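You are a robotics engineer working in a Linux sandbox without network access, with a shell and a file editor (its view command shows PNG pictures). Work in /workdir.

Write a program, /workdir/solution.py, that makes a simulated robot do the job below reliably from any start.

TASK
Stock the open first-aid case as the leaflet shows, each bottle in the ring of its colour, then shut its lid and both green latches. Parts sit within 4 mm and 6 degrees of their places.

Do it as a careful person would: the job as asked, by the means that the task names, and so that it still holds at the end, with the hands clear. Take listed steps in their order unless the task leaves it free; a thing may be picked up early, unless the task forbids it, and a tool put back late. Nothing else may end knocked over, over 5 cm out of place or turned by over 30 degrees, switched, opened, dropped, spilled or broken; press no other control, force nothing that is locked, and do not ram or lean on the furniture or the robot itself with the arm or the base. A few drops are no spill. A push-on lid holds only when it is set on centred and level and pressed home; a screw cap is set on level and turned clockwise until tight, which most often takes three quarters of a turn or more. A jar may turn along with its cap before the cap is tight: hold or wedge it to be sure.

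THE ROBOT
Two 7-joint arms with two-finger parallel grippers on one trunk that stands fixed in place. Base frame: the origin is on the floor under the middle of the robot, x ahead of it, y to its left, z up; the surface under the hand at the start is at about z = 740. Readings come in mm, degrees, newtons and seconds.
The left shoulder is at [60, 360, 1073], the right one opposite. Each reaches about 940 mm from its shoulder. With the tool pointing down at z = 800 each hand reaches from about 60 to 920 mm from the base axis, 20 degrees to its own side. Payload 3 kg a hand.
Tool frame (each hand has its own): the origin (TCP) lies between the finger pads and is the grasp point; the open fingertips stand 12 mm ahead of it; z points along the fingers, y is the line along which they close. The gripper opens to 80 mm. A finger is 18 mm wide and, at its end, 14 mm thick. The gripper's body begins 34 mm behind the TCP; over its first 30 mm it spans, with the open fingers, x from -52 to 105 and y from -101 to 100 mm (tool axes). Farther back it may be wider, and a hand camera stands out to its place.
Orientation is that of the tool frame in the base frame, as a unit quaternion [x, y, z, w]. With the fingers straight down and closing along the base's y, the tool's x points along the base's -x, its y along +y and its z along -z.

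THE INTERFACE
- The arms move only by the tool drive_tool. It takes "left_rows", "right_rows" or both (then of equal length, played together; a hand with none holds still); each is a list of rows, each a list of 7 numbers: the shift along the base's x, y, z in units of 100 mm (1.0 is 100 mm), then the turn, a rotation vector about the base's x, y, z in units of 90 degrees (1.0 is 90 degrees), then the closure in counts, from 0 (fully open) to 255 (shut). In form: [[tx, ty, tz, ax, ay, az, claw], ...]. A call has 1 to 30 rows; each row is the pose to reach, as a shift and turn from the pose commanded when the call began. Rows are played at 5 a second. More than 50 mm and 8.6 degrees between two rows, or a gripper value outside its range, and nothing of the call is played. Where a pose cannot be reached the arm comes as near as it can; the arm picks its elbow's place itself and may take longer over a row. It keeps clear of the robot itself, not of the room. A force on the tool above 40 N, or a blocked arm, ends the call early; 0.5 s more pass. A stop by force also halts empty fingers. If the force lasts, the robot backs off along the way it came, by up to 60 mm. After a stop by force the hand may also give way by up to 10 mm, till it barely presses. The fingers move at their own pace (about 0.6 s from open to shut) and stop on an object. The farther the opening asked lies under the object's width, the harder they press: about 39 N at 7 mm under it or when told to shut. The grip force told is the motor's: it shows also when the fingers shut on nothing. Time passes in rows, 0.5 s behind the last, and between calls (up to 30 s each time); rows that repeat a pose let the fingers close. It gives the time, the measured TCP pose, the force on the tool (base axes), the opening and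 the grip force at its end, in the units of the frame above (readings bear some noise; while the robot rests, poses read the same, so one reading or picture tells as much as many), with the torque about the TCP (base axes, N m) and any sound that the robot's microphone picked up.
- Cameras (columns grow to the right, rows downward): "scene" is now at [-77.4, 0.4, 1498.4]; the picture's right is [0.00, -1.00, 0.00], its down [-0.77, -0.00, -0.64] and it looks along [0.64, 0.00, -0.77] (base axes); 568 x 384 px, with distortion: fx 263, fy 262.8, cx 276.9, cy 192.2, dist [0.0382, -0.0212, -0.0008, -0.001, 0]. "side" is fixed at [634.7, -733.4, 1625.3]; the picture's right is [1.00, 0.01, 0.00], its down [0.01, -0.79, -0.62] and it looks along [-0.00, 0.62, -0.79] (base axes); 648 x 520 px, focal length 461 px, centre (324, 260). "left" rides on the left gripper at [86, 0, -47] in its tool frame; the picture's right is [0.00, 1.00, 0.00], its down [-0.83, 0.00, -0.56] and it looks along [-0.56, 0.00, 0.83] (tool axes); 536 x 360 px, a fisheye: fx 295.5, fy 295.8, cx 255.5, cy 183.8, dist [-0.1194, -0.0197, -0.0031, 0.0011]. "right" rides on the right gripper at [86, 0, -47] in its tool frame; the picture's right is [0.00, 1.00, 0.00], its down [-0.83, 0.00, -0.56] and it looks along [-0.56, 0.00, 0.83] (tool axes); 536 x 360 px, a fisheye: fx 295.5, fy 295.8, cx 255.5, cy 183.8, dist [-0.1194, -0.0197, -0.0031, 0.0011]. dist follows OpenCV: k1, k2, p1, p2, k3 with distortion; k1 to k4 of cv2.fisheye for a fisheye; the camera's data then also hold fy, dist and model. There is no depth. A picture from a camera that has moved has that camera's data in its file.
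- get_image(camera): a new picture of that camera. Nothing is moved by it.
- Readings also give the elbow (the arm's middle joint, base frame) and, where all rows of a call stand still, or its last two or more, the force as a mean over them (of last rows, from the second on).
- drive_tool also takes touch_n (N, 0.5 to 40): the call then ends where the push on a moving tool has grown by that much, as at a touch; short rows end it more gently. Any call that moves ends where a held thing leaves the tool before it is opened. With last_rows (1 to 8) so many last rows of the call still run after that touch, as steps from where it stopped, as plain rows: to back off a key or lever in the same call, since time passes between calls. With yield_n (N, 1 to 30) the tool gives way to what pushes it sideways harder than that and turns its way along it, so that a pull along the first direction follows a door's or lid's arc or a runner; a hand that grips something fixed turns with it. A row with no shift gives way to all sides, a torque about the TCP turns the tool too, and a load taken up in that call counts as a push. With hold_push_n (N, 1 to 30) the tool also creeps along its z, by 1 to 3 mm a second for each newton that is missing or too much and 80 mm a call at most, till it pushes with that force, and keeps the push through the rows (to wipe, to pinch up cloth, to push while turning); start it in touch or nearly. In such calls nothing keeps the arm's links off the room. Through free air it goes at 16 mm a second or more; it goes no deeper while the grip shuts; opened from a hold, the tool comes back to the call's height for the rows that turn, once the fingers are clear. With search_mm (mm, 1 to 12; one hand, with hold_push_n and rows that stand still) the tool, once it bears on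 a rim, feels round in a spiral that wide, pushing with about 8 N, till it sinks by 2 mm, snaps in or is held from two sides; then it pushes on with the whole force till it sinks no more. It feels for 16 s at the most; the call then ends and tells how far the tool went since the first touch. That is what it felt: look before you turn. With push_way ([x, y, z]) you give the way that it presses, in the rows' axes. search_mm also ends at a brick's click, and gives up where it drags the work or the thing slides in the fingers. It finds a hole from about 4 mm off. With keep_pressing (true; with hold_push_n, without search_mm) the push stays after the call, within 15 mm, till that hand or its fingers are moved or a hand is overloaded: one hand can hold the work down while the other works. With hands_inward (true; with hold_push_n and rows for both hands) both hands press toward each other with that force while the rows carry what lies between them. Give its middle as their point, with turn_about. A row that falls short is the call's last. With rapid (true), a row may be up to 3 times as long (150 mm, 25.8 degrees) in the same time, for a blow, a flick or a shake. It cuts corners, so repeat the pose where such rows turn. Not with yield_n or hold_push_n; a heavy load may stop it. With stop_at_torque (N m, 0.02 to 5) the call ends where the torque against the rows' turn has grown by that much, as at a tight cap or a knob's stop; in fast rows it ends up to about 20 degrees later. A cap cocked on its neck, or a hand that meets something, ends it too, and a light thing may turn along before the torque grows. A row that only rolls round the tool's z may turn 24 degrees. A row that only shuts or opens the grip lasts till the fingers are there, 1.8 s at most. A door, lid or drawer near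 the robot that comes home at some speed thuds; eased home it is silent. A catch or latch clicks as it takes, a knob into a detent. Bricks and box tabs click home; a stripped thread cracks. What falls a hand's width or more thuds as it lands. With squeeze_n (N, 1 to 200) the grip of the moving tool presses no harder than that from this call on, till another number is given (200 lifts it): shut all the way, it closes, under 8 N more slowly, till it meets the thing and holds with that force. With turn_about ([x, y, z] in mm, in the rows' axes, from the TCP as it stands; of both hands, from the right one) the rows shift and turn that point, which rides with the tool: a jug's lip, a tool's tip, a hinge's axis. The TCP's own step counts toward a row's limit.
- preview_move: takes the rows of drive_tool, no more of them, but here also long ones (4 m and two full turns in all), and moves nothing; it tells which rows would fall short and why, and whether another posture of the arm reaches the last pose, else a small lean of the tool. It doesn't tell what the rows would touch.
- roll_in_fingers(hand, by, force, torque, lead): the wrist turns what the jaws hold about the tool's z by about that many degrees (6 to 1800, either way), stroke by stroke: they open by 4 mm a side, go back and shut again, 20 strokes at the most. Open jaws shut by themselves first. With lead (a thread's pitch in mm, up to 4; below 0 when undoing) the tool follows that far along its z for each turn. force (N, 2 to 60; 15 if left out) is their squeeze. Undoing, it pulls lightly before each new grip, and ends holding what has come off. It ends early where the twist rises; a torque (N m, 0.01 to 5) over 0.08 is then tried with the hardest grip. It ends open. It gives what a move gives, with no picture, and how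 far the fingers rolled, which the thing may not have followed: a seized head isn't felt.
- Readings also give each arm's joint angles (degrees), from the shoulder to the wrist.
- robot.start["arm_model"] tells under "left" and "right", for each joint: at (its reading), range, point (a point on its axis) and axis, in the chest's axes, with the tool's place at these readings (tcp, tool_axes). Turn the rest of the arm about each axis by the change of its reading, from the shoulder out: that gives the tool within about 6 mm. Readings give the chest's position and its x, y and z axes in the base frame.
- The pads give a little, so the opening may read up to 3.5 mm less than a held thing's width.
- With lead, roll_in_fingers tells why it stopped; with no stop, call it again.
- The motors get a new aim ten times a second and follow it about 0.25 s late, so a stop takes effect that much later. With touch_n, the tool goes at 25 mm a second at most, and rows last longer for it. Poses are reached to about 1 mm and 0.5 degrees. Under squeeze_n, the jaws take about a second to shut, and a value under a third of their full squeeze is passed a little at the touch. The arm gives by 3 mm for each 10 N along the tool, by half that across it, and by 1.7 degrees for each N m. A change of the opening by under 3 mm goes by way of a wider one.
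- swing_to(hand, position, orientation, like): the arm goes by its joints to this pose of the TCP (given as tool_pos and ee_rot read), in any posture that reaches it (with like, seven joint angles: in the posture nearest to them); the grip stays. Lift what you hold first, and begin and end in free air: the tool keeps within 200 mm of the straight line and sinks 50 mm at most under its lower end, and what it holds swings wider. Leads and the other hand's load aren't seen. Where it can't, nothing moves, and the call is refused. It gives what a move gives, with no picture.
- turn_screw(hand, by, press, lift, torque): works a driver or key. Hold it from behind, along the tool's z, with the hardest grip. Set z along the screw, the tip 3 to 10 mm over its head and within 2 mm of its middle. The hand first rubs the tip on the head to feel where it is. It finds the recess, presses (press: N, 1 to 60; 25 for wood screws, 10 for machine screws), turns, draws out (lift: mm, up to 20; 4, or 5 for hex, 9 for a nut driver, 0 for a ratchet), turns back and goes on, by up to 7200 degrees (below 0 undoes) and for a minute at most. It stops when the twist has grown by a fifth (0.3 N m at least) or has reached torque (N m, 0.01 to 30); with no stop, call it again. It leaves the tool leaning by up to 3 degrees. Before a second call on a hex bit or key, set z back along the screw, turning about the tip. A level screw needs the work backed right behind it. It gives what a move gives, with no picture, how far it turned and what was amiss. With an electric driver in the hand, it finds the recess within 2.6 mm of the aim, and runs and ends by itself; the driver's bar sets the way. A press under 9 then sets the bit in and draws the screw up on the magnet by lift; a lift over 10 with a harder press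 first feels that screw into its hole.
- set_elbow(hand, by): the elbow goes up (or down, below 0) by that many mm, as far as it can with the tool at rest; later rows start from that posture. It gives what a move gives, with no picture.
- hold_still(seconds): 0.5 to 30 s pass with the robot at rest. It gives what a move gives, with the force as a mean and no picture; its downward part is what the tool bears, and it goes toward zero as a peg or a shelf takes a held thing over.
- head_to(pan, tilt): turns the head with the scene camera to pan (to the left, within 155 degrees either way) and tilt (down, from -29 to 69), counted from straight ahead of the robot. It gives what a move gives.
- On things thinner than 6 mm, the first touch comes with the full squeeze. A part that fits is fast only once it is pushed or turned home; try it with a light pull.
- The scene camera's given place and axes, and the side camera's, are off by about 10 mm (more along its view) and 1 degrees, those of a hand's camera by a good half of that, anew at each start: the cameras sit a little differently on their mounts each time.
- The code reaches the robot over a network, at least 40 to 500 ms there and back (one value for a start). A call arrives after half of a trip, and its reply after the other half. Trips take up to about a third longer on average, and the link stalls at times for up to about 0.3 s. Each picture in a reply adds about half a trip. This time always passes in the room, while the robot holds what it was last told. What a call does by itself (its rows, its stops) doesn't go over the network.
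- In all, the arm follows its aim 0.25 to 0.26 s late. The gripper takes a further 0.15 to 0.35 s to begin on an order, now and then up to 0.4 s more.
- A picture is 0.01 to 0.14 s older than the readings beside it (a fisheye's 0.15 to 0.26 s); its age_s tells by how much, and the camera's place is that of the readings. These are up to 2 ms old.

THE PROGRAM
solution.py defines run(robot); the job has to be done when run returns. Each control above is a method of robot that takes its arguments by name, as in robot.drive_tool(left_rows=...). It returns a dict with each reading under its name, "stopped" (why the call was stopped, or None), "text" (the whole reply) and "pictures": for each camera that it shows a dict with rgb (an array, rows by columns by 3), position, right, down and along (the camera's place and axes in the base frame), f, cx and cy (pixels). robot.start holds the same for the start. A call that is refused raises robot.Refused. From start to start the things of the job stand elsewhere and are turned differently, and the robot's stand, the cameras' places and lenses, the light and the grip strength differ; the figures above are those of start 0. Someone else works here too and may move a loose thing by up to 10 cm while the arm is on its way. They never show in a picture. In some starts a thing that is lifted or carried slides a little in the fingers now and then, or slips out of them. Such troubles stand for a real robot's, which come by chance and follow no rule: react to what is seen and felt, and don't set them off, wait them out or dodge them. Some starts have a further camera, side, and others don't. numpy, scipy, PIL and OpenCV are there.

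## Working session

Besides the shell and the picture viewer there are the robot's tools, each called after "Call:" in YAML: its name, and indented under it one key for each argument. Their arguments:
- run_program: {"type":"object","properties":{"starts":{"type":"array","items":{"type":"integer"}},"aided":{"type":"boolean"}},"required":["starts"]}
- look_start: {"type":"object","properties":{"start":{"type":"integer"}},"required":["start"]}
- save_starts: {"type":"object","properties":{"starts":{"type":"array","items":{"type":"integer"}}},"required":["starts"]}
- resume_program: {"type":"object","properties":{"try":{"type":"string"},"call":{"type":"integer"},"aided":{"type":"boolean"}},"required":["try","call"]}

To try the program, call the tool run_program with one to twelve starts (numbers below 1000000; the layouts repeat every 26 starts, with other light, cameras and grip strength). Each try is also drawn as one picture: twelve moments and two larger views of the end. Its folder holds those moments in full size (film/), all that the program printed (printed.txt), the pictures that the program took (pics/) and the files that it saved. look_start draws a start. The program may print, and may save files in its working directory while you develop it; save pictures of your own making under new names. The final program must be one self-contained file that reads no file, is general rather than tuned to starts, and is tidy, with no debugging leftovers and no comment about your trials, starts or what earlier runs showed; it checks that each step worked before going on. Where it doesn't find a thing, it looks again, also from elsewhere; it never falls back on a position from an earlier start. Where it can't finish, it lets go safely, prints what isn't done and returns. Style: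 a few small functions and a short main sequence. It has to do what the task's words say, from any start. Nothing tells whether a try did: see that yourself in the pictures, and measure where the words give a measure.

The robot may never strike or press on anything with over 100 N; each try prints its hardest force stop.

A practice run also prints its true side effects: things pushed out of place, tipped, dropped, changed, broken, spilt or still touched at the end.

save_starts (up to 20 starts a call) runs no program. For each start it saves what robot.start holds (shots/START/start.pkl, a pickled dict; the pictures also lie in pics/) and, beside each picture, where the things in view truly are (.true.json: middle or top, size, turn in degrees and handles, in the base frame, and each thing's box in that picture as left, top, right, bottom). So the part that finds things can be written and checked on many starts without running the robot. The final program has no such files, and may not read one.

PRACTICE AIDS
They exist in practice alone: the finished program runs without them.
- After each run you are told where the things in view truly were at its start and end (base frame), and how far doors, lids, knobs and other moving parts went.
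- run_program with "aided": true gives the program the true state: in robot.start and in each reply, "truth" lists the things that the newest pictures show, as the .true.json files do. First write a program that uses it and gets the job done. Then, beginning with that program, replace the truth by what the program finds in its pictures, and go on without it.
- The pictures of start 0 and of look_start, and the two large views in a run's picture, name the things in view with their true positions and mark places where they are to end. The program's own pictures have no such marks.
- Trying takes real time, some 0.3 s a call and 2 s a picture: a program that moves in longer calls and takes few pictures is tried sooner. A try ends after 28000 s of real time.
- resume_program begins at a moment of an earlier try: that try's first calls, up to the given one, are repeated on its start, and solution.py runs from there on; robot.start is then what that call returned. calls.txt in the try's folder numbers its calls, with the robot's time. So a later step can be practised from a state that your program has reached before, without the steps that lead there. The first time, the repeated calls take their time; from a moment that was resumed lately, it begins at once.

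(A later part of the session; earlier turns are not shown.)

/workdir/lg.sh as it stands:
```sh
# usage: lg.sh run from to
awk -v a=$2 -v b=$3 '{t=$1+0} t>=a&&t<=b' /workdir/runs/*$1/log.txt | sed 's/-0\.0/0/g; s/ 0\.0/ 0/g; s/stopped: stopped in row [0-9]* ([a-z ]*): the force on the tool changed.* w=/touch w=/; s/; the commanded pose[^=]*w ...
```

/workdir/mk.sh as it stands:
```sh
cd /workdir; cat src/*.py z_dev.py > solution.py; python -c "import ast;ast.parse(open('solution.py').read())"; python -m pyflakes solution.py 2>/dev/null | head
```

```bash
cd /workdir && cat src/l_shut.py src/m_main.py z_dev.py dev.py rp.py
```

```text
# ---------------------------------------------------------------- shutting the case

LATCH_WIDTH = 45
FINGERTIP_PATH = [(-17, 45), (-19, -5), (-17, -17), (-9, -23), (-2, -24), (-22, -15), (-25, 50)]


def leaning(best_lean, asides):
    """Costs and turns of the tool in the case's frame, with the fingers leaning toward the hinge; cheapest first."""
    return sorted([(abs(lean - best_lean) / 8 + abs(aside) / 8, turn(y=aside) @ downward(-90, -lean) @ twin)
                   for lean, aside, twin in product(range(0, 61, 5), asides, TWO_WAYS)], key=lambda option: option[0])


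def look_at_case(world):
    """Measures the case, its lid and its latches anew from the front. Gives the pictures."""
    front = moved(world.case.pose, (0, -60, 90))
    views = [view for arm in world.arms for view in looks_at(world, arm, [(front, yaw_of(world.case.pose) + 90 + 40 * arm.mirror, 62, 380)])]
    world.case.lost = not spot(world, world.case, views, 0.1)
    if world.case.lost:
        raise Trouble("the case is not where it was")
    log("lid", world.case, views, find_lid(world, views), world.lid_angle, world.latch_angles)
    find_lid(world, views)
    return views


def pinch_pose(world, index, lid_angle, hand):
    """Where the tool holds a latch by its sides as the lid comes down; the latch turns outward meanwhile."""
    latch_angle = np.interp(lid_angle, (0, world.lid_angle), (115, world.latch_angles[index]))
    latch = HINGE @ turn(x=-lid_angle) @ shift(80 * SIDES[index]) @ LATCH_PIVOT @ turn(x=-latch_angle)
    return world.case.pose @ shift(*moved(latch, (0, 0, -25))) @ hand @ shift(z=-3)


def plan_lid(world, arm):
    angles, spaces = np.linspace(world.lid_angle, 0, 8), []
    for lid_angle in angles:
        with world.supposing(world.case.pose, lid_angle):
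            spaces.append(world.space(arm, *world.latches).with_hand(pick_opening(LATCH_WIDTH)))
    return plan_stroke(spaces, [(cost, [pinch_pose(world, index, lid_angle, hand) for lid_angle in angles], (index, hand))
                                for cost, hand in leaning(15, [0]) for index in (0, 1)])


def lower_lid(world):
    """Takes the lid by a latch and eases it down."""
    arm, approach = min(((arm, plan_lid(world, arm)) for arm in world.arms), key=lambda plan: plan[1].cost)
    if not approach:
        raise Trouble("the lid cannot be got at")
    index, hand = approach.twin
    park(world, arm.other)
    arm.jaws(pick_opening(LATCH_WIDTH))
    travel(world.space(arm), approach.postures[0])
    view = arm.look()
    spot(world, world.case, [view])
    if agreement(world.latches[index], [view], []) < 0.1:
        raise Trouble("the latch is not where it was")
    poses = [pinch_pose(world, index, lid_angle, hand) for lid_angle in np.arange(-2, world.lid_angle, 3)[::-1]]
    arm.move(pinch_pose(world, index, world.lid_angle, hand), pace=5, rest=2, touch_n=4)
    arm.jaws(0, squeeze=6)
    log("pinch", world.case, [view], arm.side, approach.cost, arm.width, agreement(world.latches[index], [view], []))
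    if abs(arm.width - LATCH_WIDTH) < 4 and not arm.drive(*poses[:-4], pace=6, touch_n=15):
        arm.drive(*poses[-4:], pace=1.5, touch_n=4)
    log("home", world.case, [], moved(inv(world.case.pose), arm.pose[:3, 3]), arm.force, arm.width)
    arm.jaws(pick_opening(LATCH_WIDTH))
    arm.move(shift(z=60) @ arm.aim, pace=8)
    find_lid(world, [arm.look()])


def fingertip_poses(world, index, hand):
    """The tool poses that take the fingertips' leading edge round a latch's pivot, and away again."""
    pivot = world.case.pose @ HINGE @ shift(80 * SIDES[index]) @ LATCH_PIVOT
    corners = moved(hand, list(product((-9, 9), (-14, 14), [12])))
    _, ahead, above = corners[corners[:, 1].argmax()]
    return [pivot @ shift(0, y - ahead, z - above) @ hand for y, z in FINGERTIP_PATH]


def plan_latch(world, arm, index):
    space = world.space(arm, world.latches[index]).with_hand(0)
    return plan_stroke([space] * len(FINGERTIP_PATH), [(cost, fingertip_poses(world, index, hand), hand)
                                                        for cost, hand in leaning(28, (0, 15, -15, 30, -30, 42, -42))])


def can_shut(world):
    """Whether there is a way to lower the lid where the case stands, and then to shut each latch."""
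    with world.supposing(world.case.pose, 0):
        latches = all(any(plan_latch(world, arm, index).cost < 10 for arm in world.arms) for index in (0, 1))
    return latches and any(plan_lid(world, arm) for arm in world.arms)


def shut_latch(world, index):
    """Folds a latch down with the fingertips till it snaps over its catch."""
    arm, approach = min(((arm, plan_latch(world, arm, index)) for arm in world.arms), key=lambda plan: plan[1].cost)
    if not approach:
        raise Trouble("a latch cannot be got at")
    park(world, arm.other)
    travel(world.space(arm), approach.postures[0])
    arm.jaws(0)
    poses = fingertip_poses(world, index, approach.twin)
    arm.move(poses[0], pace=5, touch_n=5)
    stopped = arm.drive(*poses[1:-2], pace=3, rest=2, touch_n=7)
    log("latch", world.case, [], arm.side, approach.cost, arm.clicks, bool(stopped), step_to(arm.pose, poses[-3]), arm.force)
    arm.move(*poses[-2:], pace=8)


# ---------------------------------------------------------------- the job

def regroup(world):
    """After trouble: notes what has left the fingers, lifts the hands a little and looks round."""
    for arm in world.arms:
        if arm.held and not holds(arm, arm.held):
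            arm.held.put_on(None)
            arm.held.lost, arm.held = True, None
        if arm.pose[2, 3] < TABLE + 200:
            ways = lifts(world.space(arm), arm.posture)
            arm.drive(arm.chain.tool(ways[1][1][-1]) if ways[1:] else shift(z=25) @ arm.pose, pace=5, touch_n=10)
            watch_table(world, arm.look())


def undone(world):
    """What is still to do, in words."""
    return ([f"the {item.name} is not in its place" for item in world.items if not item.seated]
            + ["the lid is not shut"] * (world.lid_angle > 2)
            + [f"the {side} latch is not shut" for side, by in zip(("left", "right"), world.latch_angles) if by > 10])


def take_step(world):
    """Does the next thing: stocking in the leaflet's order, then the lid, then the latches."""
    waiting = next(filter(None, ([item for item in step if not item.seated] for step in world.steps)), None)
    if world.case.lost:
        seek_case(world)
    elif waiting:
        advance(world, waiting)
        if all(item.seated for item in world.items):
            look_at_case(world)
    else:
        if world.lid_angle <= 2:
            shut_latch(world, np.argmax(world.latch_angles))
        elif can_shut(world) or not make_way(world, lambda: can_shut(world)):
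            lower_lid(world)
        look_at_case(world)


def work(world):
    """Takes step after step till all is done, or too many have been needed."""
    troubles = 0
    for _ in range(120):
        if not undone(world) or troubles > 25:
            break
        try:
            take_step(world)
        except Trouble as trouble:
            log("TROUBLE", world.case, [], str(trouble))
            troubles += 1
            regroup(world)


def withdraw(world):
    """Sets down what is still held, and takes both hands away."""
    for arm in sorted(world.arms, key=lambda arm: bool(arm.held)):
        if arm.held:
            set_aside(world, arm)
        park(world, arm)


def run(robot):
    world = World(robot)
    log("world", world, [])
    try:
        take_stock(world, meet_the_case(world))
        log("stock", world.case, [], [item.name for item in world.items if item.lost], world.lid_angle)
        work(world)
        withdraw(world)
    except Trouble as trouble:
        print("Stopped:", trouble)
    print("Not done: " + "; ".join(undone(world)) if undone(world) else "The case is stocked and latched.")




import pickle,time,traceback
np.set_printoptions(suppress=True,precision=1,linewidth=200)
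DEV=dict(rec=[],t=0,truth={},bad=0,lines=[])
def fmt(a):
    if isinstance(a,np.ndarray): return '['+' '.join(f'{x:.1f}' for x in a)+']'
    return f'{a:.2f}' if isinstance(a,(float,np.floating)) else str(a)
def log(tag,part,views,*a):
    if tag=='world': DEV['w']=part;return
    w=DEV['w'];e=''
    if DEV['truth'] and tag in('spot','insp','over','down','load') and part.offset is not None:
        ws=part.name.split();c=[t for t in DEV['truth'] if all(x in t['name'] for x in ws)]
        m=moved(part.pose,(0,2.5,40)) if part.name=='case' else part.middle
        if c and tag not in('over','down'): e=' err'+fmt(min((m-t['centre'] for t in c),key=norm))
    line=f"{DEV['t']:.0f}s #{len(DEV['rec'])} {tag} {part.name} "+' '.join(map(fmt,a))+e;DEV['lines'].append(line)
    parts=[w.case,w.rack,w.lid,*w.latches,*w.items]
    DEV['rec'].append(dict(line=line,tag=tag,idx=parts.index(part) if part in parts else None,views=[v.meta for v in views],poses=[None if p.offset is None else p.pose for p in parts] if w.case.offset is not None else None,
        lost=[p.lost for p in parts],bases=[parts.index(p.base) if p.base in parts else getattr(p.base,'side',None) for p in parts],arms=[(x.posture,x.pose,x.width,x.mount,x.white) for x in w.arms],truth=DEV['truth'],lid=(w.lid_angle,w.latch_angles)))
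    if tag.isupper() and line.split(' ',2)[2]!=DEV.get('last'): print(line[:110].replace('TROUBLE case','!'));DEV['last']=line.split(' ',2)[2]
    if tag in('TROUBLE','seek'):
        DEV['bad']+=1
        if DEV['bad']>MAXBAD: raise RuntimeError('dev stop')
MAXBAD=10;MAXREAL=3000
_note=Arm.note
def note(self,reply):
    DEV['t']=reply['time_s']
    for l in reply['text'].splitlines():
        if l.startswith('heard'): DEV['lines'].append(f"{DEV['t']:.0f}s {l}")
    if reply['stopped']: DEV['lines'].append(f"{DEV['t']:.0f}s stopped: {reply['stopped']} w={reply[self.side+'_gripper_width']} at {reply[self.side+'_tool_pos']}")
    return _note(self,reply)
Arm.note=note
def look(self):
    self.note(self.robot.hold_still(seconds=0.5));r=self.robot.get_image(camera=self.side);DEV['truth']=r.get('truth') or {}
    p=r['pictures'][self.side];view=View(p,self);view.meta=dict(pic=p,side=self.side,pose=self.pose,width=self.width,other=(self.other.pose,self.other.width),t=DEV['t']);self.pose=view.tool
    DEV.setdefault('views',[]).append(view.meta);return view
Arm.look=look
_run=run
def run(robot):
    t0=time.time();c0=time.process_time()
    import signal
    def late(*a): raise TimeoutError('dev time')
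    try: signal.signal(signal.SIGALRM,late);signal.alarm(MAXREAL)
    except Exception as e: print('no alarm',e)
    try: _run(robot)
    except RuntimeError as e: print(e)
    except Exception: print("".join(l for l in traceback.format_exc().splitlines(True) if "^^" not in l)[-450:])
    w=DEV['w'];print('END',round(DEV['t']),'real',round(time.time()-t0),'cpu',round(time.process_time()-c0),'open:',[i.name for i in w.items if not i.seated][:3])
    open('log.txt','w').write('\n'.join(DEV['lines'])+'\n');pickle.dump(dict(rec=DEV['rec'],views=DEV.get('views'),furniture=w.furniture,worktop=w.worktop,start={k:v for k,v in robot.start.items() if k!='pictures'}),open('rec.pkl','wb'))
import os;os.environ["OMP_NUM_THREADS"]=os.environ["OPENBLAS_NUM_THREADS"]="1"
import sys,time,types
from util import *
np.set_printoptions(suppress=True,precision=2,linewidth=200)
for f in sorted(glob.glob('/workdir/src/*.py')): exec(compile(open(f).read(),f,'exec'))
class FakeArm:
    def __init__(s,side): s.side=side;s.mount=CAMERA.copy();s.width=80;s.wood=None;s.other=types.SimpleNamespace(pose=shift(0,0,5000),width=80)
def views_of(S,arms=None):
    P=pickle.load(open(f'/workdir/data/{S}.pkl','rb'));arms=arms or {h:FakeArm(h) for h in('left','right')};V=[]
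    for c in P:
        if c['side'] in arms:
            A=arms[c['side']];A.pose=c['tool'];A.other.pose=shift(0,0,5000);v=View(c,A);v.tag=c['tag'];V.append(v)
    return V,arms
def tpose(t):
    T=shift(*t['centre'][:2],t['foot_top_z'][0])@turn(z=t['yaw'])
    if 'case' in t['name']: T=T@shift(y=-2.5)
    if 'gauze' in t['name']: T=shift(*t['centre'])@turn(z=t['yaw'])@turn(x=90)
    return T
def draw(v,parts,k=2,others=None,crop=False,gain=1.3):
    im=np.clip(up(v.rgb,k)*gain,0,255).astype(np.uint8);U=[]
    for p in parts:
        u=v.project(moved(p.pose,v.edges(p,[o for o in (others or parts) if o is not p])[0]));U.append(u)
        for q in u: cv2.circle(im,tuple(np.round((q+.5)*k-.5).astype(int)),1 if k!=2 else 1,(255,0,0),-1)
    if crop:
        u=np.vstack(U)
        if not len(u): return im[:10,:10]
        lo=np.maximum(u.min(0)*k-20,0).astype(int);hi=(u.max(0)*k+20).astype(int);im=im[lo[1]:hi[1],lo[0]:hi[0]]
    return im[::-1,::-1].copy()
SH={'first-aid case':CASE,'low divider':Shape(block('green',0,0,(0,42),79,1.5)),'tall divider':Shape(block('green',0,0,(0,68),79,1.5)),
 'chest syrup carton':CARTON,'blue wipes pack':WIPES,'spirit bottle':bottle_shape('white',21.5,116),'lotion bottle':bottle_shape('yellow',21.5,98),
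 'saline bottle':bottle_shape('blue',16.5,96),'iodine bottle':bottle_shape('brown',16.5,88),'bottle carrier':CARRIER,'sleeved gauze bandage':GAUZE,
 'pink strapping roll':roll_shape('pink'),'blue strapping roll':roll_shape('blue')}
def true_parts(S):
    ps=[Part(t['name'],SH[t['name']],tpose(t)) for t in truth(S)];ps.sort(key=lambda p:list(SH).index(p.name));return ps
def world(S,f='cal2.pkl'):
    cal=pickle.load(open('/workdir/'+f,'rb'))[S];V,arms=views_of(S)
    for h in arms: arms[h].mount=cal[0][h]
    return V,arms,[Part(n,SH[n],T) for n,T in cal[1]]
def avg_ortho(items,plane,val,r1,r2,k=4,title=''):
    cs=[dict(rgb=v.rgb,v=v,T=T) for v,T in items]
    return ortho(cs,lambda c,Q:c['v'].project(moved(c['T'],Q)),(np.eye(3),np.zeros(3)),plane,val,r1,r2,k,title=title)
def close7():
    _,arms,ps=world(7);V=[]
    for c in pickle.load(open('/workdir/runs/006_start7/pics.pkl','rb')):
        if c['side'] in arms: A=arms[c['side']];A.pose=shift(*c['p']);V.append(View(c,A))
    return V,arms,ps
def zoom(v,p,others=(),size=260,marks=True,gain=1.4):
    u=v.project(moved(p.pose,p.shape.rims[:,:3]));c=(u.min(0)+u.max(0))/2;k=size/(np.ptp(u,axis=0).max()*1.25)
    im=cv2.warpAffine(v.rgb,np.array([[k,0,size/2-k*c[0]],[0,k,size/2-k*c[1]]]),(size,size),flags=cv2.INTER_CUBIC);im=(im*gain).clip(0,255).astype(np.uint8)
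    if marks:
        for q in v.project(moved(p.pose,v.edges(p,others)[0])): cv2.circle(im,tuple(np.round((q-c)*k+size/2).astype(int)),1,(255,0,0) if 'pink' not in p.name else (0,255,0),-1)
    return im[::-1,::-1].copy()
from dev import *
class Run:
    def __init__(s,name):
        s.dir=sorted(glob.glob(f'/workdir/runs/*{name}'))[-1];s.d=pickle.load(open(s.dir+'/rec.pkl','rb'));s.rec=s.d['rec']
        s.w=World(types.SimpleNamespace(start=s.d['start']));s.w.furniture=s.d['furniture'];s.w.worktop=s.d['worktop']
        s.parts=[s.w.case,s.w.rack,s.w.lid,*s.w.latches,*s.w.items];s.arms={a.side:a for a in s.w.arms}
    def view(s,m):
        a=s.arms[m['side']];o=a.other;keep=a.pose,a.width,o.pose,o.width;a.pose,a.width=m['pose'],m['width'];o.pose,o.width=m.get('other',(o.pose,o.width));v=View(m['pic'],a);a.pose,a.width,o.pose,o.width=keep;return v
    def at(s,k):
        r=s.rec[k];w=s.w
        for a,(q,T,wd,m,wh) in zip(w.arms,r['arms']): a.posture,a.pose,a.aim,a.width,a.mount,a.white,a.held=q,T,T,wd,m,wh,None
        for p,T,l in zip(s.parts,r['poses'],r['lost']): p.base,p.offset,p.lost=None,T,l
        for p,b in zip(s.parts,r['bases']):
            if b is not None:
                p.put_on(s.arms[b] if isinstance(b,str) else s.parts[b])
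                if isinstance(b,str): s.arms[b].held=p
        w.lid_angle,w.latch_angles=r['lid']
        return w,s.parts[r['idx']],[s.view(m) for m in r['views']]
    def moves(s,tol=2.5):
        last={}
        for r in s.rec:
            for t in r['truth'] or []:
                if 'roll' in t['name'] or 'gauze' in t['name']: continue
                n=t['name'];c=np.array(t['centre'])
                if n in last and norm(c-last[n])>tol and n.split()[-2] not in r['line'] or n in last and 'case' in n and norm(c-last[n])>tol: print('  ',r['line'][:32],'|',n,c-last[n])
                last[n]=c
```

```bash
cd /workdir && sh mk.sh && wc solution.py && ls runs | tail -8
```

```text
  2083  12591 104513 solution.py
019_start8
020_start0
021_start0
021_start15
021_start3
021_start5
021_start6
021_start8
```

Call:
run_program:
  starts: [0,5,6,8,15,14]
  aided: true

```text
start 0: the program ran to its end; ended at 2462 s after 1412 calls; force stops 0; side effects: none; picture: runs/022_start0/film.png
truly, at the start (base frame, mm): first-aid case middle [509.0, 0.0, 780.0], turned 138.0 degrees; low divider middle [721.0, 187.0, 767.0], turned -92.0 degrees; tall divider middle [771.0, 186.0, 780.0], turned -92.0 degrees; chest syrup carton middle [387.0, 412.0, 760.0], turned 52.0 degrees; blue wipes pack middle [632.0, 489.0, 754.0], turned -157.0 degrees; spirit bottle middle [651.0, -289.0, 798.0], turned 60.0 degrees; lotion bottle middle [634.0, -381.0, 789.0], turned -168.0 degrees; saline bottle middle [688.0, -203.0, 788.0], turned 80.0 degrees; iodine bottle middle [900.0, -403.0, 784.0], turned -116.0 degrees; bottle carrier middle [791.0, -221.0, 784.0], turned 178.0 degrees; sleeved gauze bandage middle [490.0, -244.0, 754.0], turned -157.0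 degrees; sleeved gauze bandage middle [568.0, -275.0, 754.0], turned 176.0 degrees; pink strapping roll middle [794.0, -404.0, 752.0], turned -74.0 degrees; pink strapping roll middle [724.0, -452.0, 752.0], turned -52.0 degrees; blue strapping roll middle [430.0, -505.0, 752.0], turned 118.0 degrees; blue strapping roll middle [340.0, -251.0, 752.0], turned 149.0 degrees
truly, at the end (base frame, mm): first-aid case middle [519.0, 8.0, 780.0], turned 140.0 degrees; low divider middle [560.0, -24.0, 765.0], turned -130.0 degrees; tall divider middle [495.0, 32.0, 778.0], turned -130.0 degrees; blue wipes pack middle [528.0, 3.0, 758.0], turned 140.0 degrees; spirit bottle middle [440.0, 14.0, 806.0], turned 109.0 degrees; lotion bottle middle [473.0, 119.0, 797.0], turned -119.0 degrees; saline bottle middle [419.0, 64.0, 796.0], turned -156.0 degrees; iodine bottle middle [494.0, 69.0, 792.0], turned 40.0 degrees; bottle carrier middle [456.0, 66.0, 788.0], turned 140.0 degrees; sleeved gauze bandage middle [574.0, -36.0, 806.0], turned 140.0 degrees; sleeved gauze bandage middle [605.0, -61.0, 806.0], turned 140.0 degrees; pink strapping roll middle [553.0, 47.0, 804.0], turned -53.0 degrees; pink strapping roll middle [554.0, 48.0, 829.0], turned 12.0 degrees; blue strapping roll middle [489.0, -28.0, 829.0], turned 152.0 degrees; blue strapping roll middle [489.0, -29.0, 804.0], turned -101.0 degrees; elastic bandage middle [522.0, 11.0, 817.0], turned 77.0 degrees
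728s #159 ! the grip on the tray no longer suits
759s #164 ! a move was stopped: stopped in row 6 (left hand): the force on the tool changed by as m
The case is stocked and latched.
END 2462 real 1981 cpu 276 open: []

start 5: the program ran to its end; ended at 448 s after 306 calls; force stops 0; side effects: none; picture: runs/022_start5/film.png
truly, at the start (base frame, mm): first-aid case middle [554.0, -73.0, 780.0], turned 4.0 degrees; low divider middle [716.0, 201.0, 767.0], turned -113.0 degrees; tall divider middle [762.0, 181.0, 780.0], turned -113.0 degrees; chest syrup carton middle [602.0, 422.0, 760.0], turned -7.0 degrees; blue wipes pack middle [728.0, 408.0, 754.0], turned 132.0 degrees; spirit bottle middle [531.0, -472.0, 798.0], turned 96.0 degrees; lotion bottle middle [725.0, -531.0, 789.0], turned 24.0 degrees; saline bottle middle [858.0, -224.0, 788.0], turned 3.0 degrees; iodine bottle middle [941.0, -283.0, 784.0], turned -1.0 degrees; bottle carrier middle [829.0, -90.0, 784.0], turned -24.0 degrees; sleeved gauze bandage middle [399.0, -260.0, 754.0], turned 146.0 degrees; sleeved gauze bandage middle [563.0, -289.0, 754.0], turned -173.0 degrees; pink strapping roll middle [312.0, -289.0, 752.0], turned -151.0 degrees; pink strapping roll middle [426.0, -363.0, 752.0], turned -10.0 degrees; blue strapping roll middle [422.0, -520.0, 752.0], turned -142.0 degrees; blue strapping roll middle [612.0, -481.0, 752.0], turned -147.0 degrees
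truly, at the end (base frame, mm): first-aid case middle [554.0, -73.0, 780.0], turned 4.0 degrees; low divider middle [502.0, -78.0, 765.0], turned -86.0 degrees; tall divider middle [588.0, -74.0, 778.0], turned 94.0 degrees; chest syrup carton middle [602.0, 422.0, 760.0], turned -7.0 degrees; blue wipes pack middle [728.0, 408.0, 754.0], turned 132.0 degrees; spirit bottle middle [531.0, -472.0, 798.0], turned 96.0 degrees; lotion bottle middle [725.0, -531.0, 789.0], turned 24.0 degrees; saline bottle middle [858.0, -224.0, 788.0], turned 3.0 degrees; iodine bottle middle [941.0, -283.0, 784.0], turned -1.0 degrees; bottle carrier middle [829.0, -90.0, 784.0], turned -24.0 degrees; sleeved gauze bandage middle [399.0, -260.0, 754.0], turned 146.0 degrees; sleeved gauze bandage middle [563.0, -289.0, 754.0], turned -173.0 degrees; pink strapping roll middle [312.0, -289.0, 752.0], turned -151.0 degrees; pink strapping roll middle [426.0, -363.0, 752.0], turned -10.0 degrees; blue strapping roll middle [422.0, -520.0, 752.0], turned -142.0 degrees; blue strapping roll middle [612.0, -481.0, 752.0], turned -147.0 degrees
133s #5 ! the low divider has slipped out
347s #39 ! the low divider cannot be found or got at
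dev stop
END 448 real 392 cpu 81 open: ['low divider', 'syrup carton', 'wipes pack']

start 6: the program ran to its end; ended at 2261 s after 1075 calls; force stops 0; side effects: none; picture: runs/022_start6/film.png
truly, at the start (base frame, mm): first-aid case middle [478.0, -48.0, 780.0], turned 172.0 degrees; low divider middle [725.0, 296.0, 767.0], turned -101.0 degrees; tall divider middle [774.0, 286.0, 780.0], turned -101.0 degrees; chest syrup carton middle [498.0, 418.0, 760.0], turned -100.0 degrees; blue wipes pack middle [681.0, 485.0, 754.0], turned -39.0 degrees; spirit bottle middle [797.0, -383.0, 798.0], turned -88.0 degrees; lotion bottle middle [743.0, -273.0, 789.0], turned -85.0 degrees; saline bottle middle [899.0, -338.0, 788.0], turned -166.0 degrees; iodine bottle middle [697.0, -453.0, 784.0], turned 165.0 degrees; bottle carrier middle [785.0, -49.0, 784.0], turned 166.0 degrees; sleeved gauze bandage middle [494.0, -237.0, 754.0], turned 167.0 degrees; sleeved gauze bandage middle [616.0, -289.0, 754.0], turned 174.0 degrees; pink strapping roll middle [617.0, -418.0, 752.0], turned -158.0 degrees; pink strapping roll middle [418.0, -426.0, 752.0], turned -170.0 degrees; blue strapping roll middle [384.0, -198.0, 752.0], turned -157.0 degrees; blue strapping roll middle [396.0, -268.0, 752.0], turned -89.0 degrees
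truly, at the end (base frame, mm): first-aid case middle [402.0, -10.0, 780.0], turned 171.0 degrees; low divider middle [454.0, -16.0, 765.0], turned 81.0 degrees; tall divider middle [370.0, -2.0, 778.0], turned -99.0 degrees; chest syrup carton middle [495.0, -22.0, 764.0], turned 171.0 degrees; blue wipes pack middle [414.0, -9.0, 758.0], turned 171.0 degrees; spirit bottle middle [332.0, -48.0, 806.0], turned -39.0 degrees; lotion bottle middle [308.0, 60.0, 797.0], turned -50.0 degrees; saline bottle middle [289.0, -14.0, 796.0], turned 49.0 degrees; iodine bottle middle [350.0, 27.0, 792.0], turned 170.0 degrees; bottle carrier middle [319.0, 6.0, 788.0], turned 170.0 degrees; sleeved gauze bandage middle [454.0, 273.0, 758.0], turned 30.0 degrees; sleeved gauze bandage middle [419.0, 253.0, 758.0], turned 30.0 degrees; pink strapping roll middle [335.0, 262.0, 781.0], turned -53.0 degrees; pink strapping roll middle [335.0, 263.0, 756.0], turned -4.0 degrees; blue strapping roll middle [384.0, -198.0, 752.0], turned -157.0 degrees; blue strapping roll middle [384.0, 175.0, 756.0], turned 74.0 degrees
756s #166 ! the grip on the tray no longer suits
1031s #229 ! the grip on the blue roll no longer suits
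- 4
  File "scipy/spatial/_ckdtree.pyx", line 829, in scipy.spatial._ckdtree.cKDTree.query
    def _reshape_dispatcher(a, /, shape=None, order=None, *, newshape=None,
    
  File "solution.py", line 2076, in late
    def late(*a): raise TimeoutError('dev time')
TimeoutError: dev time

END 2261 real 3000 cpu 1563 open: ['tray', 'blue roll', 'beige roll']

start 8: the program ran to its end; ended at 1541 s after 868 calls; force stops 0; side effects: none; picture: runs/022_start8/film.png
truly, at the start (base frame, mm): first-aid case middle [467.0, 133.0, 780.0], turned 82.0 degrees; low divider middle [718.0, 321.0, 767.0], turned -114.0 degrees; tall divider middle [764.0, 301.0, 780.0], turned -114.0 degrees; chest syrup carton middle [584.0, 563.0, 760.0], turned 1.0 degrees; blue wipes pack middle [726.0, 528.0, 754.0], turned 100.0 degrees; spirit bottle middle [443.0, -342.0, 798.0], turned 34.0 degrees; lotion bottle middle [719.0, -256.0, 789.0], turned -25.0 degrees; saline bottle middle [768.0, -3.0, 788.0], turned 51.0 degrees; iodine bottle middle [862.0, -316.0, 784.0], turned -82.0 degrees; bottle carrier middle [768.0, -135.0, 784.0], turned -90.0 degrees; sleeved gauze bandage middle [628.0, -31.0, 754.0], turned -171.0 degrees; sleeved gauze bandage middle [494.0, -116.0, 754.0], turned 146.0 degrees; pink strapping roll middle [620.0, -145.0, 752.0], turned 44.0 degrees; pink strapping roll middle [527.0, -219.0, 752.0], turned -135.0 degrees; blue strapping roll middle [643.0, -266.0, 752.0], turned -44.0 degrees; blue strapping roll middle [267.0, -111.0, 752.0], turned -23.0 degrees
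truly, at the end (base frame, mm): first-aid case middle [460.0, 140.0, 780.0], turned 81.0 degrees; low divider middle [454.0, 88.0, 765.0], turned 171.0 degrees; tall divider middle [467.0, 173.0, 778.0], turned -9.0 degrees; chest syrup carton middle [446.0, 47.0, 764.0], turned 81.0 degrees; blue wipes pack middle [462.0, 128.0, 758.0], turned -99.0 degrees; spirit bottle middle [422.0, 209.0, 806.0], turned 40.0 degrees; lotion bottle middle [529.0, 236.0, 797.0], turned -3.0 degrees; saline bottle middle [454.0, 253.0, 796.0], turned 148.0 degrees; iodine bottle middle [497.0, 192.0, 792.0], turned -30.0 degrees; bottle carrier middle [476.0, 223.0, 788.0], turned 81.0 degrees; sleeved gauze bandage middle [452.0, 71.0, 806.0], turned -99.0 degrees; sleeved gauze bandage middle [446.0, 30.0, 806.0], turned -99.0 degrees; pink strapping roll middle [513.0, 131.0, 804.0], turned 36.0 degrees; pink strapping roll middle [511.0, 131.0, 829.0], turned -99.0 degrees; blue strapping roll middle [413.0, 146.0, 804.0], turned -68.0 degrees; blue strapping roll middle [413.0, 146.0, 829.0], turned -68.0 degrees
774s #163 ! a move was stopped: stopped in row 20 (left hand): the force on the tool changed by as 
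The case is stocked and latched.
END 1541 real 1283 cpu 210 open: []

start 15: the program ran to its end; ended at 1224 s after 688 calls; force stops 0; side effects: fa strap is still touched; picture: runs/022_start15/film.png
truly, at the start (base frame, mm): first-aid case middle [668.0, 53.0, 780.0], turned 175.0 degrees; low divider middle [664.0, 259.0, 767.0], turned -72.0 degrees; tall divider middle [711.0, 274.0, 780.0], turned -72.0 degrees; chest syrup carton middle [370.0, 497.0, 760.0], turned -65.0 degrees; blue wipes pack middle [711.0, 426.0, 754.0], turned 71.0 degrees; spirit bottle middle [458.0, -466.0, 798.0], turned 106.0 degrees; lotion bottle middle [441.0, -315.0, 789.0], turned 174.0 degrees; saline bottle middle [632.0, -248.0, 788.0], turned -172.0 degrees; iodine bottle middle [685.0, -407.0, 784.0], turned -37.0 degrees; bottle carrier middle [761.0, -172.0, 784.0], turned -157.0 degrees; sleeved gauze bandage middle [407.0, -190.0, 754.0], turned -177.0 degrees; sleeved gauze bandage middle [533.0, -127.0, 754.0], turned -158.0 degrees; pink strapping roll middle [435.0, 41.0, 752.0], turned -173.0 degrees; pink strapping roll middle [575.0, -335.0, 752.0], turned 177.0 degrees; blue strapping roll middle [312.0, -286.0, 752.0], turned 33.0 degrees; blue strapping roll middle [524.0, -399.0, 752.0], turned -23.0 degrees
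truly, at the end (base frame, mm): first-aid case middle [670.0, 53.0, 780.0], turned 175.0 degrees; low divider middle [722.0, 51.0, 765.0], turned -95.0 degrees; tall divider middle [637.0, 58.0, 778.0], turned -95.0 degrees; chest syrup carton middle [764.0, 48.0, 764.0], turned 175.0 degrees; blue wipes pack middle [680.0, 55.0, 758.0], turned -4.0 degrees; spirit bottle middle [603.0, 9.0, 806.0], turned -124.0 degrees; lotion bottle middle [569.0, 115.0, 797.0], turned 154.0 degrees; saline bottle middle [557.0, 39.0, 796.0], turned -72.0 degrees; iodine bottle middle [615.0, 86.0, 792.0], turned 78.0 degrees; bottle carrier middle [586.0, 62.0, 788.0], turned 175.0 degrees; sleeved gauze bandage middle [779.0, 48.0, 806.0], turned 175.0 degrees; sleeved gauze bandage middle [740.0, 49.0, 806.0], turned 175.0 degrees; pink strapping roll middle [435.0, 41.0, 752.0], turned -173.0 degrees; pink strapping roll middle [575.0, -335.0, 752.0], turned 177.0 degrees; blue strapping roll middle [308.0, -286.0, 903.0], turned 32.0 degrees; blue strapping roll middle [524.0, -399.0, 752.0], turned -23.0 degrees
830s #169 ! the tray is not where it was
1189s #232 ! a swing was refused: it found no way there; nothing moved
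dev stop
END 1222 real 925 cpu 185 open: ['blue roll', 'pink roll', 'blue roll']

start 14: the program ran to its end; ended at 1918 s after 988 calls; force stops 0; side effects: fa tray is still touched; picture: runs/022_start14/film.png
truly, at the start (base frame, mm): first-aid case middle [672.0, -56.0, 780.0], turned 69.0 degrees; low divider middle [687.0, 222.0, 767.0], turned -87.0 degrees; tall divider middle [737.0, 225.0, 780.0], turned -87.0 degrees; chest syrup carton middle [520.0, 409.0, 760.0], turned 155.0 degrees; blue wipes pack middle [735.0, 389.0, 754.0], turned -18.0 degrees; spirit bottle middle [530.0, -419.0, 798.0], turned -42.0 degrees; lotion bottle middle [765.0, -470.0, 789.0], turned -36.0 degrees; saline bottle middle [527.0, -506.0, 788.0], turned 85.0 degrees; iodine bottle middle [366.0, -536.0, 784.0], turned 11.0 degrees; bottle carrier middle [807.0, -331.0, 784.0], turned -177.0 degrees; sleeved gauze bandage middle [467.0, -326.0, 754.0], turned 178.0 degrees; sleeved gauze bandage middle [536.0, -309.0, 754.0], turned 178.0 degrees; pink strapping roll middle [405.0, -144.0, 752.0], turned -156.0 degrees; pink strapping roll middle [691.0, -274.0, 752.0], turned -110.0 degrees; blue strapping roll middle [620.0, -348.0, 752.0], turned 24.0 degrees; blue strapping roll middle [298.0, -396.0, 752.0], turned -170.0 degrees
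truly, at the end (base frame, mm): first-aid case middle [674.0, -52.0, 780.0], turned 68.0 degrees; low divider middle [657.0, -102.0, 765.0], turned 158.0 degrees; tall divider middle [689.0, -22.0, 778.0], turned 158.0 degrees; chest syrup carton middle [641.0, -144.0, 764.0], turned -111.0 degrees; blue wipes pack middle [675.0, -62.0, 758.0], turned 66.0 degrees; spirit bottle middle [652.0, 25.0, 806.0], turned 101.0 degrees; lotion bottle middle [763.0, 26.0, 797.0], turned -88.0 degrees; saline bottle middle [693.0, 59.0, 796.0], turned 93.0 degrees; iodine bottle middle [722.0, -9.0, 792.0], turned -41.0 degrees; bottle carrier middle [708.0, 25.0, 788.0], turned 68.0 degrees; sleeved gauze bandage middle [467.0, -326.0, 754.0], turned 178.0 degrees; sleeved gauze bandage middle [536.0, -309.0, 754.0], turned 178.0 degrees; pink strapping roll middle [405.0, -144.0, 752.0], turned -156.0 degrees; pink strapping roll middle [691.0, -274.0, 752.0], turned -110.0 degrees; blue strapping roll middle [620.0, -348.0, 752.0], turned 24.0 degrees; blue strapping roll middle [298.0, -396.0, 752.0], turned -170.0 degrees
847s #156 ! the grip on the tray no longer suits
1587s #301 ! a move was stopped: stopped in row 6 (right hand): the force on the tool changed by as
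1633s #308 ! a move was stopped: stopped in row 3 (right hand): the force on the tool changed by as
1733s #328 ! the grip on the tray no longer suits
1813s #342 ! a move was stopped: stopped in row 3 (right hand): the force on the tool changed by as
dev stop
END 1918 real 2115 cpu 470 open: ['tray', 'gauze bandage', 'gauze bandage']
```

View /workdir/runs/022_start0/film.png

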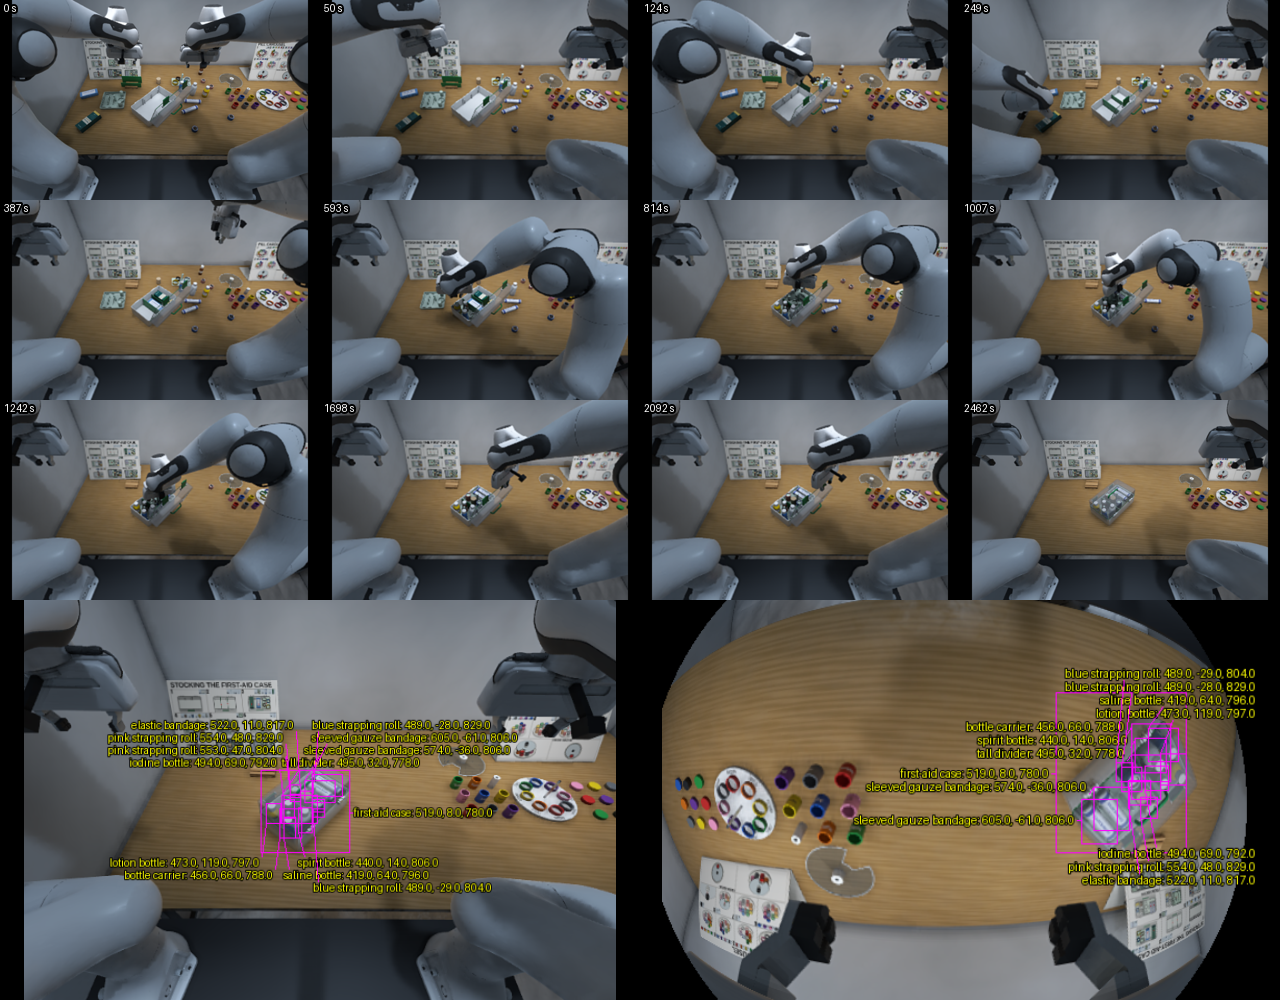

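```bash
cd /workdir; cat runs/022_start0/printed.txt | tail -12 | cut -c1-600; sh lg.sh 022_start0 670 900
```

```text
728s #159 ! the grip on the tray no longer suits
759s #164 ! a move was stopped: stopped in row 6 (left hand): the force on the tool changed by as m
The case is stocked and latched.
END 2462 real 1981 cpu 276 open: []
675s #148 load tray 0.71 0.71 [0.1 0 -0.1 0 0 -0.1]
680s #149 load tray 0.70 0.70 [0.1 0 -0.1 0 0 0]
685s touch w=13.5 at [540.9, -24.8, 851.6]
685s #150 down tray 0 24 0 11.01 11.78 True
689s #151 load tray 0.30 0.30 [2.5 -0.2 -2.5 0.1 -0.5 0]
697s #152 side tray [2.1 -2.7 0 0 0 0]
697s #153 load tray 0.30 0.49 [8.8 0.3 -3.0 -0.2 9.8 0]
715s touch w=13.5 at [542.8, -25.6, 842.1]
716s #154 spot case 0.39 [-1.0 0 0 0 0 0.1] err[-1.1 -0.6 0.2]
716s #155 load tray 0.20 0.20 [0.3 0.1 -0.7 -0.2 -0.6 0]
718s #156 side tray [0.4 -1.9 0 0 0 0.2]
718s #157 load tray 0.22 0.49 [12.8 -0.4 -8.8 0.2 16.4 -0.1]
718s #158 down tray 1 24 0 2.01 33.21 True
728s #159 TROUBLE case the grip on the tray no longer suits
745s #160 load tray 0.68 0.68 [0 0.1 -0.1 -0.1 0 0.1]
750s #161 load tray 0.68 0.68 [0 0.1 0 0 0 0.1]
754s touch w=13.5 at [541.7, -25.2, 866.4]
754s #162 down tray 0 24 0 26.21 26.96 True
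757s #163 load tray 0.64 0.64 [-0.1 0.5 -0.1 -0.4 -0.1 0.4]
759s touch w=13.5 at [539.6, -25.4, 867.2]
759s #164 TROUBLE case a move was stopped: stopped in row 6 (left hand): the force on the tool changed by as much as was asked; the commande
768s #165 load tray 0.65 0.65 [-0.1 0.4 -0.1 -0.3 -0.1 0.3]
774s #166 load tray 0.63 0.63 [-0.2 0.3 -0.1 -0.3 -0.1 0.3]
776s touch w=13.5 at [540.4, -25.4, 867.5]
776s #167 down tray 0 24 0 27.31 27.56 True
780s #168 load tray 0.64 0.64 [-0.2 0.4 -0.1 -0.3 -0.1 0.4]
787s #169 spot case 0.42 [-0.2 0.4 0 0 0 -0.6] err[-1.3 -0.2 0.2]
787s #170 load tray 0.67 0.67 [-0.2 0.2 0 -0.1 -0.1 0.2]
787s #171 down tray 1 24 0 09 2.36 False
794s #172 spot case 0.59 [-1.5 1.8 0 0 0 0.4] err[-2.8 1.6 0.2]
794s #173 insp tray 0.60 0.75 [-3.5 0.3 0 0 0 0.1] [3.5 0.1] 0.86
794s #174 plan tray right True 6.89 [14.0 0 52.0]
811s #175 spot tray 0.65 [0.1 -0.2 0 0 0 0.1]
815s #176 spot tray 0.63 [0.0 0 0 0 0 -0.1]
823s #177 grip tray 13.60 [-0.2 0.3 0 0.2 0 0.2] 1780
832s #178 load tray 0.82 0.82 [0 0.1 0 -0.1 0 0.1]
837s #179 spot case 0.66 [0.6 0.2 0 0 0 0.1] err[-2.2 1.8 0.2]
837s #180 load tray 0.81 0.81 [0 0.1 0 -0.1 0 0.1]
840s touch w=13.6 at [540.2, -22.6, 862.1]
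840s #181 down tray 0 24 0 21.87 22.16 True
844s #182 spot case 0.71 [0 0.2 0 0 0 0] err[-2.3 2.0 0.2]
844s #183 load tray 0.80 0.80 [-0.2 0.1 0.1 0 -0.2 0.2]
848s touch w=13.6 at [539.8, -22.6, 861.2]
848s #184 down tray 1 24 0 20.97 21.55 True
851s #185 spot case 0.78 [0.0 0.1 0 0 0 0.1] err[-2.2 2.1 0.2]
851s #186 load tray 0.75 0.75 [-0.7 0.1 0.3 0 -0.8 0.4]
857s #187 side tray [-0.4 4.0 0 0 0 0.9]
857s #188 load tray 0.63 0.63 [-0.6 0.1 0.3 -0.1 -0.8 0.3]
870s touch w=13.6 at [540.1, -23.4, 862.0]
870s #189 down tray 2 24 0 21.75 21.99 True
873s #190 spot case 0.80 [-0.1 -0.1 0 0 0 0] err[-2.4 2.0 0.2]
873s #191 load tray 0.81 0.81 [-0.2 0.1 0 0 0 0.3]
877s touch w=13.6 at [539.2, -21.6, 861.9]
877s #192 down tray 3 24 0 21.65 21.70 True
880s #193 spot case 0.69 [0.2 0 0 0 0 0] err[-2.2 1.9 0.2]
880s #194 load tray 0.80 0.80 [-0.2 0.1 0.1 0 -0.1 0.3]
884s touch w=13.6 at [540.0, -22.9, 861.6]
884s #195 down tray 4 24 0 21.35 21.37 True
887s #196 spot case 0.81 [-0.2 -0.1 0 0 0 -0.1] err[-2.4 1.8 0.2]
887s #197 load tray 0.78 0.78 [-0.5 0.1 0.2 0.1 -0.4 0.4]
891s touch w=13.6 at [539.2, -23.6, 861.3]
891s #198 down tray 5 24 0 21.05 21.30 True
895s #199 load tray 0.77 0.77 [-0.8 0.1 0.3 0.1 -0.8 0.4]
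896s #200 side tray [-0.7 3.6 0 0 0 0.8]
896s #201 load tray 0.65 0.65 [-0.8 0.2 0.3 0 -0.8 0.3]
```

```bash
cd /workdir && for s in 0 6 8 15 14; do echo == $s; grep -E "(down|insp|plan|grip) tray|TROUBLE" runs/022_start$s/log.txt | sed 's/-0\.0/0/g; s/ 0\.0/ 0/g' | cut -c1-100 | head -22; done; cat t2.py
```

```text
== 0
640s #144 plan tray left True 5.84 [14.0 0 52.0]
665s #147 grip tray 13.50 [-0.2 -0.1 0.4 -0.1 0.1 -0.1] 1876
685s #150 down tray 0 24 0 11.01 11.78 True
718s #158 down tray 1 24 0 2.01 33.21 True
728s #159 TROUBLE case the grip on the tray no longer suits
754s #162 down tray 0 24 0 26.21 26.96 True
759s #164 TROUBLE case a move was stopped: stopped in row 6 (left hand): the force on the tool chang
776s #167 down tray 0 24 0 27.31 27.56 True
787s #171 down tray 1 24 0 09 2.36 False
794s #173 insp tray 0.60 0.75 [-3.5 0.3 0 0 0 0.1] [3.5 0.1] 0.86
794s #174 plan tray right True 6.89 [14.0 0 52.0]
823s #177 grip tray 13.60 [-0.2 0.3 0 0.2 0 0.2] 1780
840s #181 down tray 0 24 0 21.87 22.16 True
848s #184 down tray 1 24 0 20.97 21.55 True
870s #189 down tray 2 24 0 21.75 21.99 True
877s #192 down tray 3 24 0 21.65 21.70 True
884s #195 down tray 4 24 0 21.35 21.37 True
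891s #198 down tray 5 24 0 21.05 21.30 True
910s #202 down tray 6 24 0 19.12 19.62 True
931s #209 down tray 7 24 0 0.22 2.55 True
939s #211 insp tray 0.68 0.83 [1.0 -0.8 0 0 0 0] [1.3 0] 0.84
== 6
674s #155 plan tray left True 7.43 [14.0 0 52.0]
701s #158 grip tray 13.50 [1.1 -0.6 0.5 0.1 0.1 0.1] 1825
727s #161 down tray 0 24 0 8.82 9.00 True
754s #165 down tray 1 24 0 14.83 15.45 True
756s #166 TROUBLE case the grip on the tray no longer suits
777s #170 TROUBLE case the grip on the tray no longer suits
815s #175 down tray 0 24 0 -0.11 5.06 False
823s #177 insp tray 0.74 0.89 [-0.6 -0.2 0 0 0 0] [0.6 0] 0.80
1031s #229 TROUBLE case the grip on the blue roll no longer suits
1053s #235 TROUBLE case the grip on the blue roll no longer suits
1322s #308 plan tray right True 9.44 [14.0 0 52.0]
1346s #311 grip tray 13.60 [0.0 0 -0.1 0 0.1 -0.1] 1112
== 8
678s #145 plan tray left True 6.48 [14.0 0 52.0]
706s #148 grip tray 13.70 [0.5 0.3 0.5 0 0.1 0.1] 1937
730s #153 down tray 0 24 0 21.76 22.43 True
754s #158 down tray 1 24 0 15.95 17.01 True
774s #163 TROUBLE case a move was stopped: stopped in row 20 (left hand): the force on the tool chan
815s #168 plan tray left True 7.25 [14.0 0 52.0]
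840s #171 grip tray 13.80 [0.0 -0.2 0.2 0.2 -0.1 0] 1722
864s #177 down tray 0 24 0 08 1.88 False
873s #179 insp tray 0.62 0.77 [1.1 -0.5 0 0 0 0] [1.2 0] 0.89
== 15
814s #167 plan tray left True 5.24 [14.0 0 52.0]
830s #169 TROUBLE case the tray is not where it was
848s #171 plan tray left True 5.85 [14.0 0 52.0]
869s #174 grip tray 13.90 [0 -0.3 0.2 0 -0.2 -0.1] 1939
896s #179 down tray 0 24 0 -0.19 1.13 False
905s #181 insp tray 0.63 0.78 [-0.7 -0.2 0 0 0 0] [0.7 0] 0.90
1189s #232 TROUBLE case a swing was refused: it found no way there; nothing moved
1195s #233 TROUBLE case a swing was refused: it found no way there; nothing moved
1199s #234 TROUBLE case a swing was refused: it found no way there; nothing moved
1202s #235 TROUBLE case a swing was refused: it found no way there; nothing moved
1207s #236 TROUBLE case a swing was refused: it found no way there; nothing moved
1211s #237 TROUBLE case a swing was refused: it found no way there; nothing moved
1215s #238 TROUBLE case a swing was refused: it found no way there; nothing moved
1218s #239 TROUBLE case a swing was refused: it found no way there; nothing moved
1222s #240 TROUBLE case a swing was refused: it found no way there; nothing moved
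== 14
742s #145 plan tray left True 12.40 [14.0 0 52.0]
787s #148 grip tray 13.60 [-0.3 -0.1 0.6 0.1 0 -0.1] 1345
818s #151 down tray 0 24 0 14.01 16.03 True
845s #155 down tray 1 24 0 14.69 15.23 True
847s #156 TROUBLE case the grip on the tray no longer suits
872s #160 TROUBLE case the grip on the tray no longer suits
919s #162 plan tray left True 9.43 [14.0 0 52.0]
943s #165 grip tray 13.70 [-0.4 0 0.5 0.1 -0.2 0.3] 1749
970s #170 down tray 0 24 0 25.71 26.47 True
993s #175 down tray 1 24 0 25.58 26.46 True
1013s #180 down tray 2 24 0 21.56 21.85 True
1021s #183 down tray 3 24 0 23.76 24.25 True
1028s #186 down tray 4 24 0 25.86 26.29 True
1048s #191 down tray 5 24 0 19.54 19.76 True
1066s #196 down tray 6 24 0 20.79 21.45 True
1074s #199 down tray 7 24 0 24.69 25.79 True
1094s #204 down tray 8 24 0 15.69 17.01 True
1096s #205 TROUBLE case the grip on the tray no longer suits
1119s #210 TROUBLE case the grip on the tray no longer suits
1166s #212 plan tray left True 9.71 [14.0 0 52.0]
1188s #215 grip tray 13.70 [-1.0 0.1 -0.1 0.1 -0.1 0.1] 1686
1219s #220 down tray 0 24 0 -0.38 0.95 False
from rp import *
for n in sys.argv[2:]:
  R=Run(n)
  for k,r in enumerate(R.rec):
    if r['tag'] in('down','insp') and any(x in r['line'] for x in sys.argv[1].split(',')):
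        w,p,V=R.at(k);H=inv(p.host.pose)@p.pose;s=min((step_to(p.seat@t,H) for t in p.twins),key=norm)
        print(n[:3],n[9:],k,r['tag'],p.name[:9],H[:3,3].round(1),s[3:].round(1))
```

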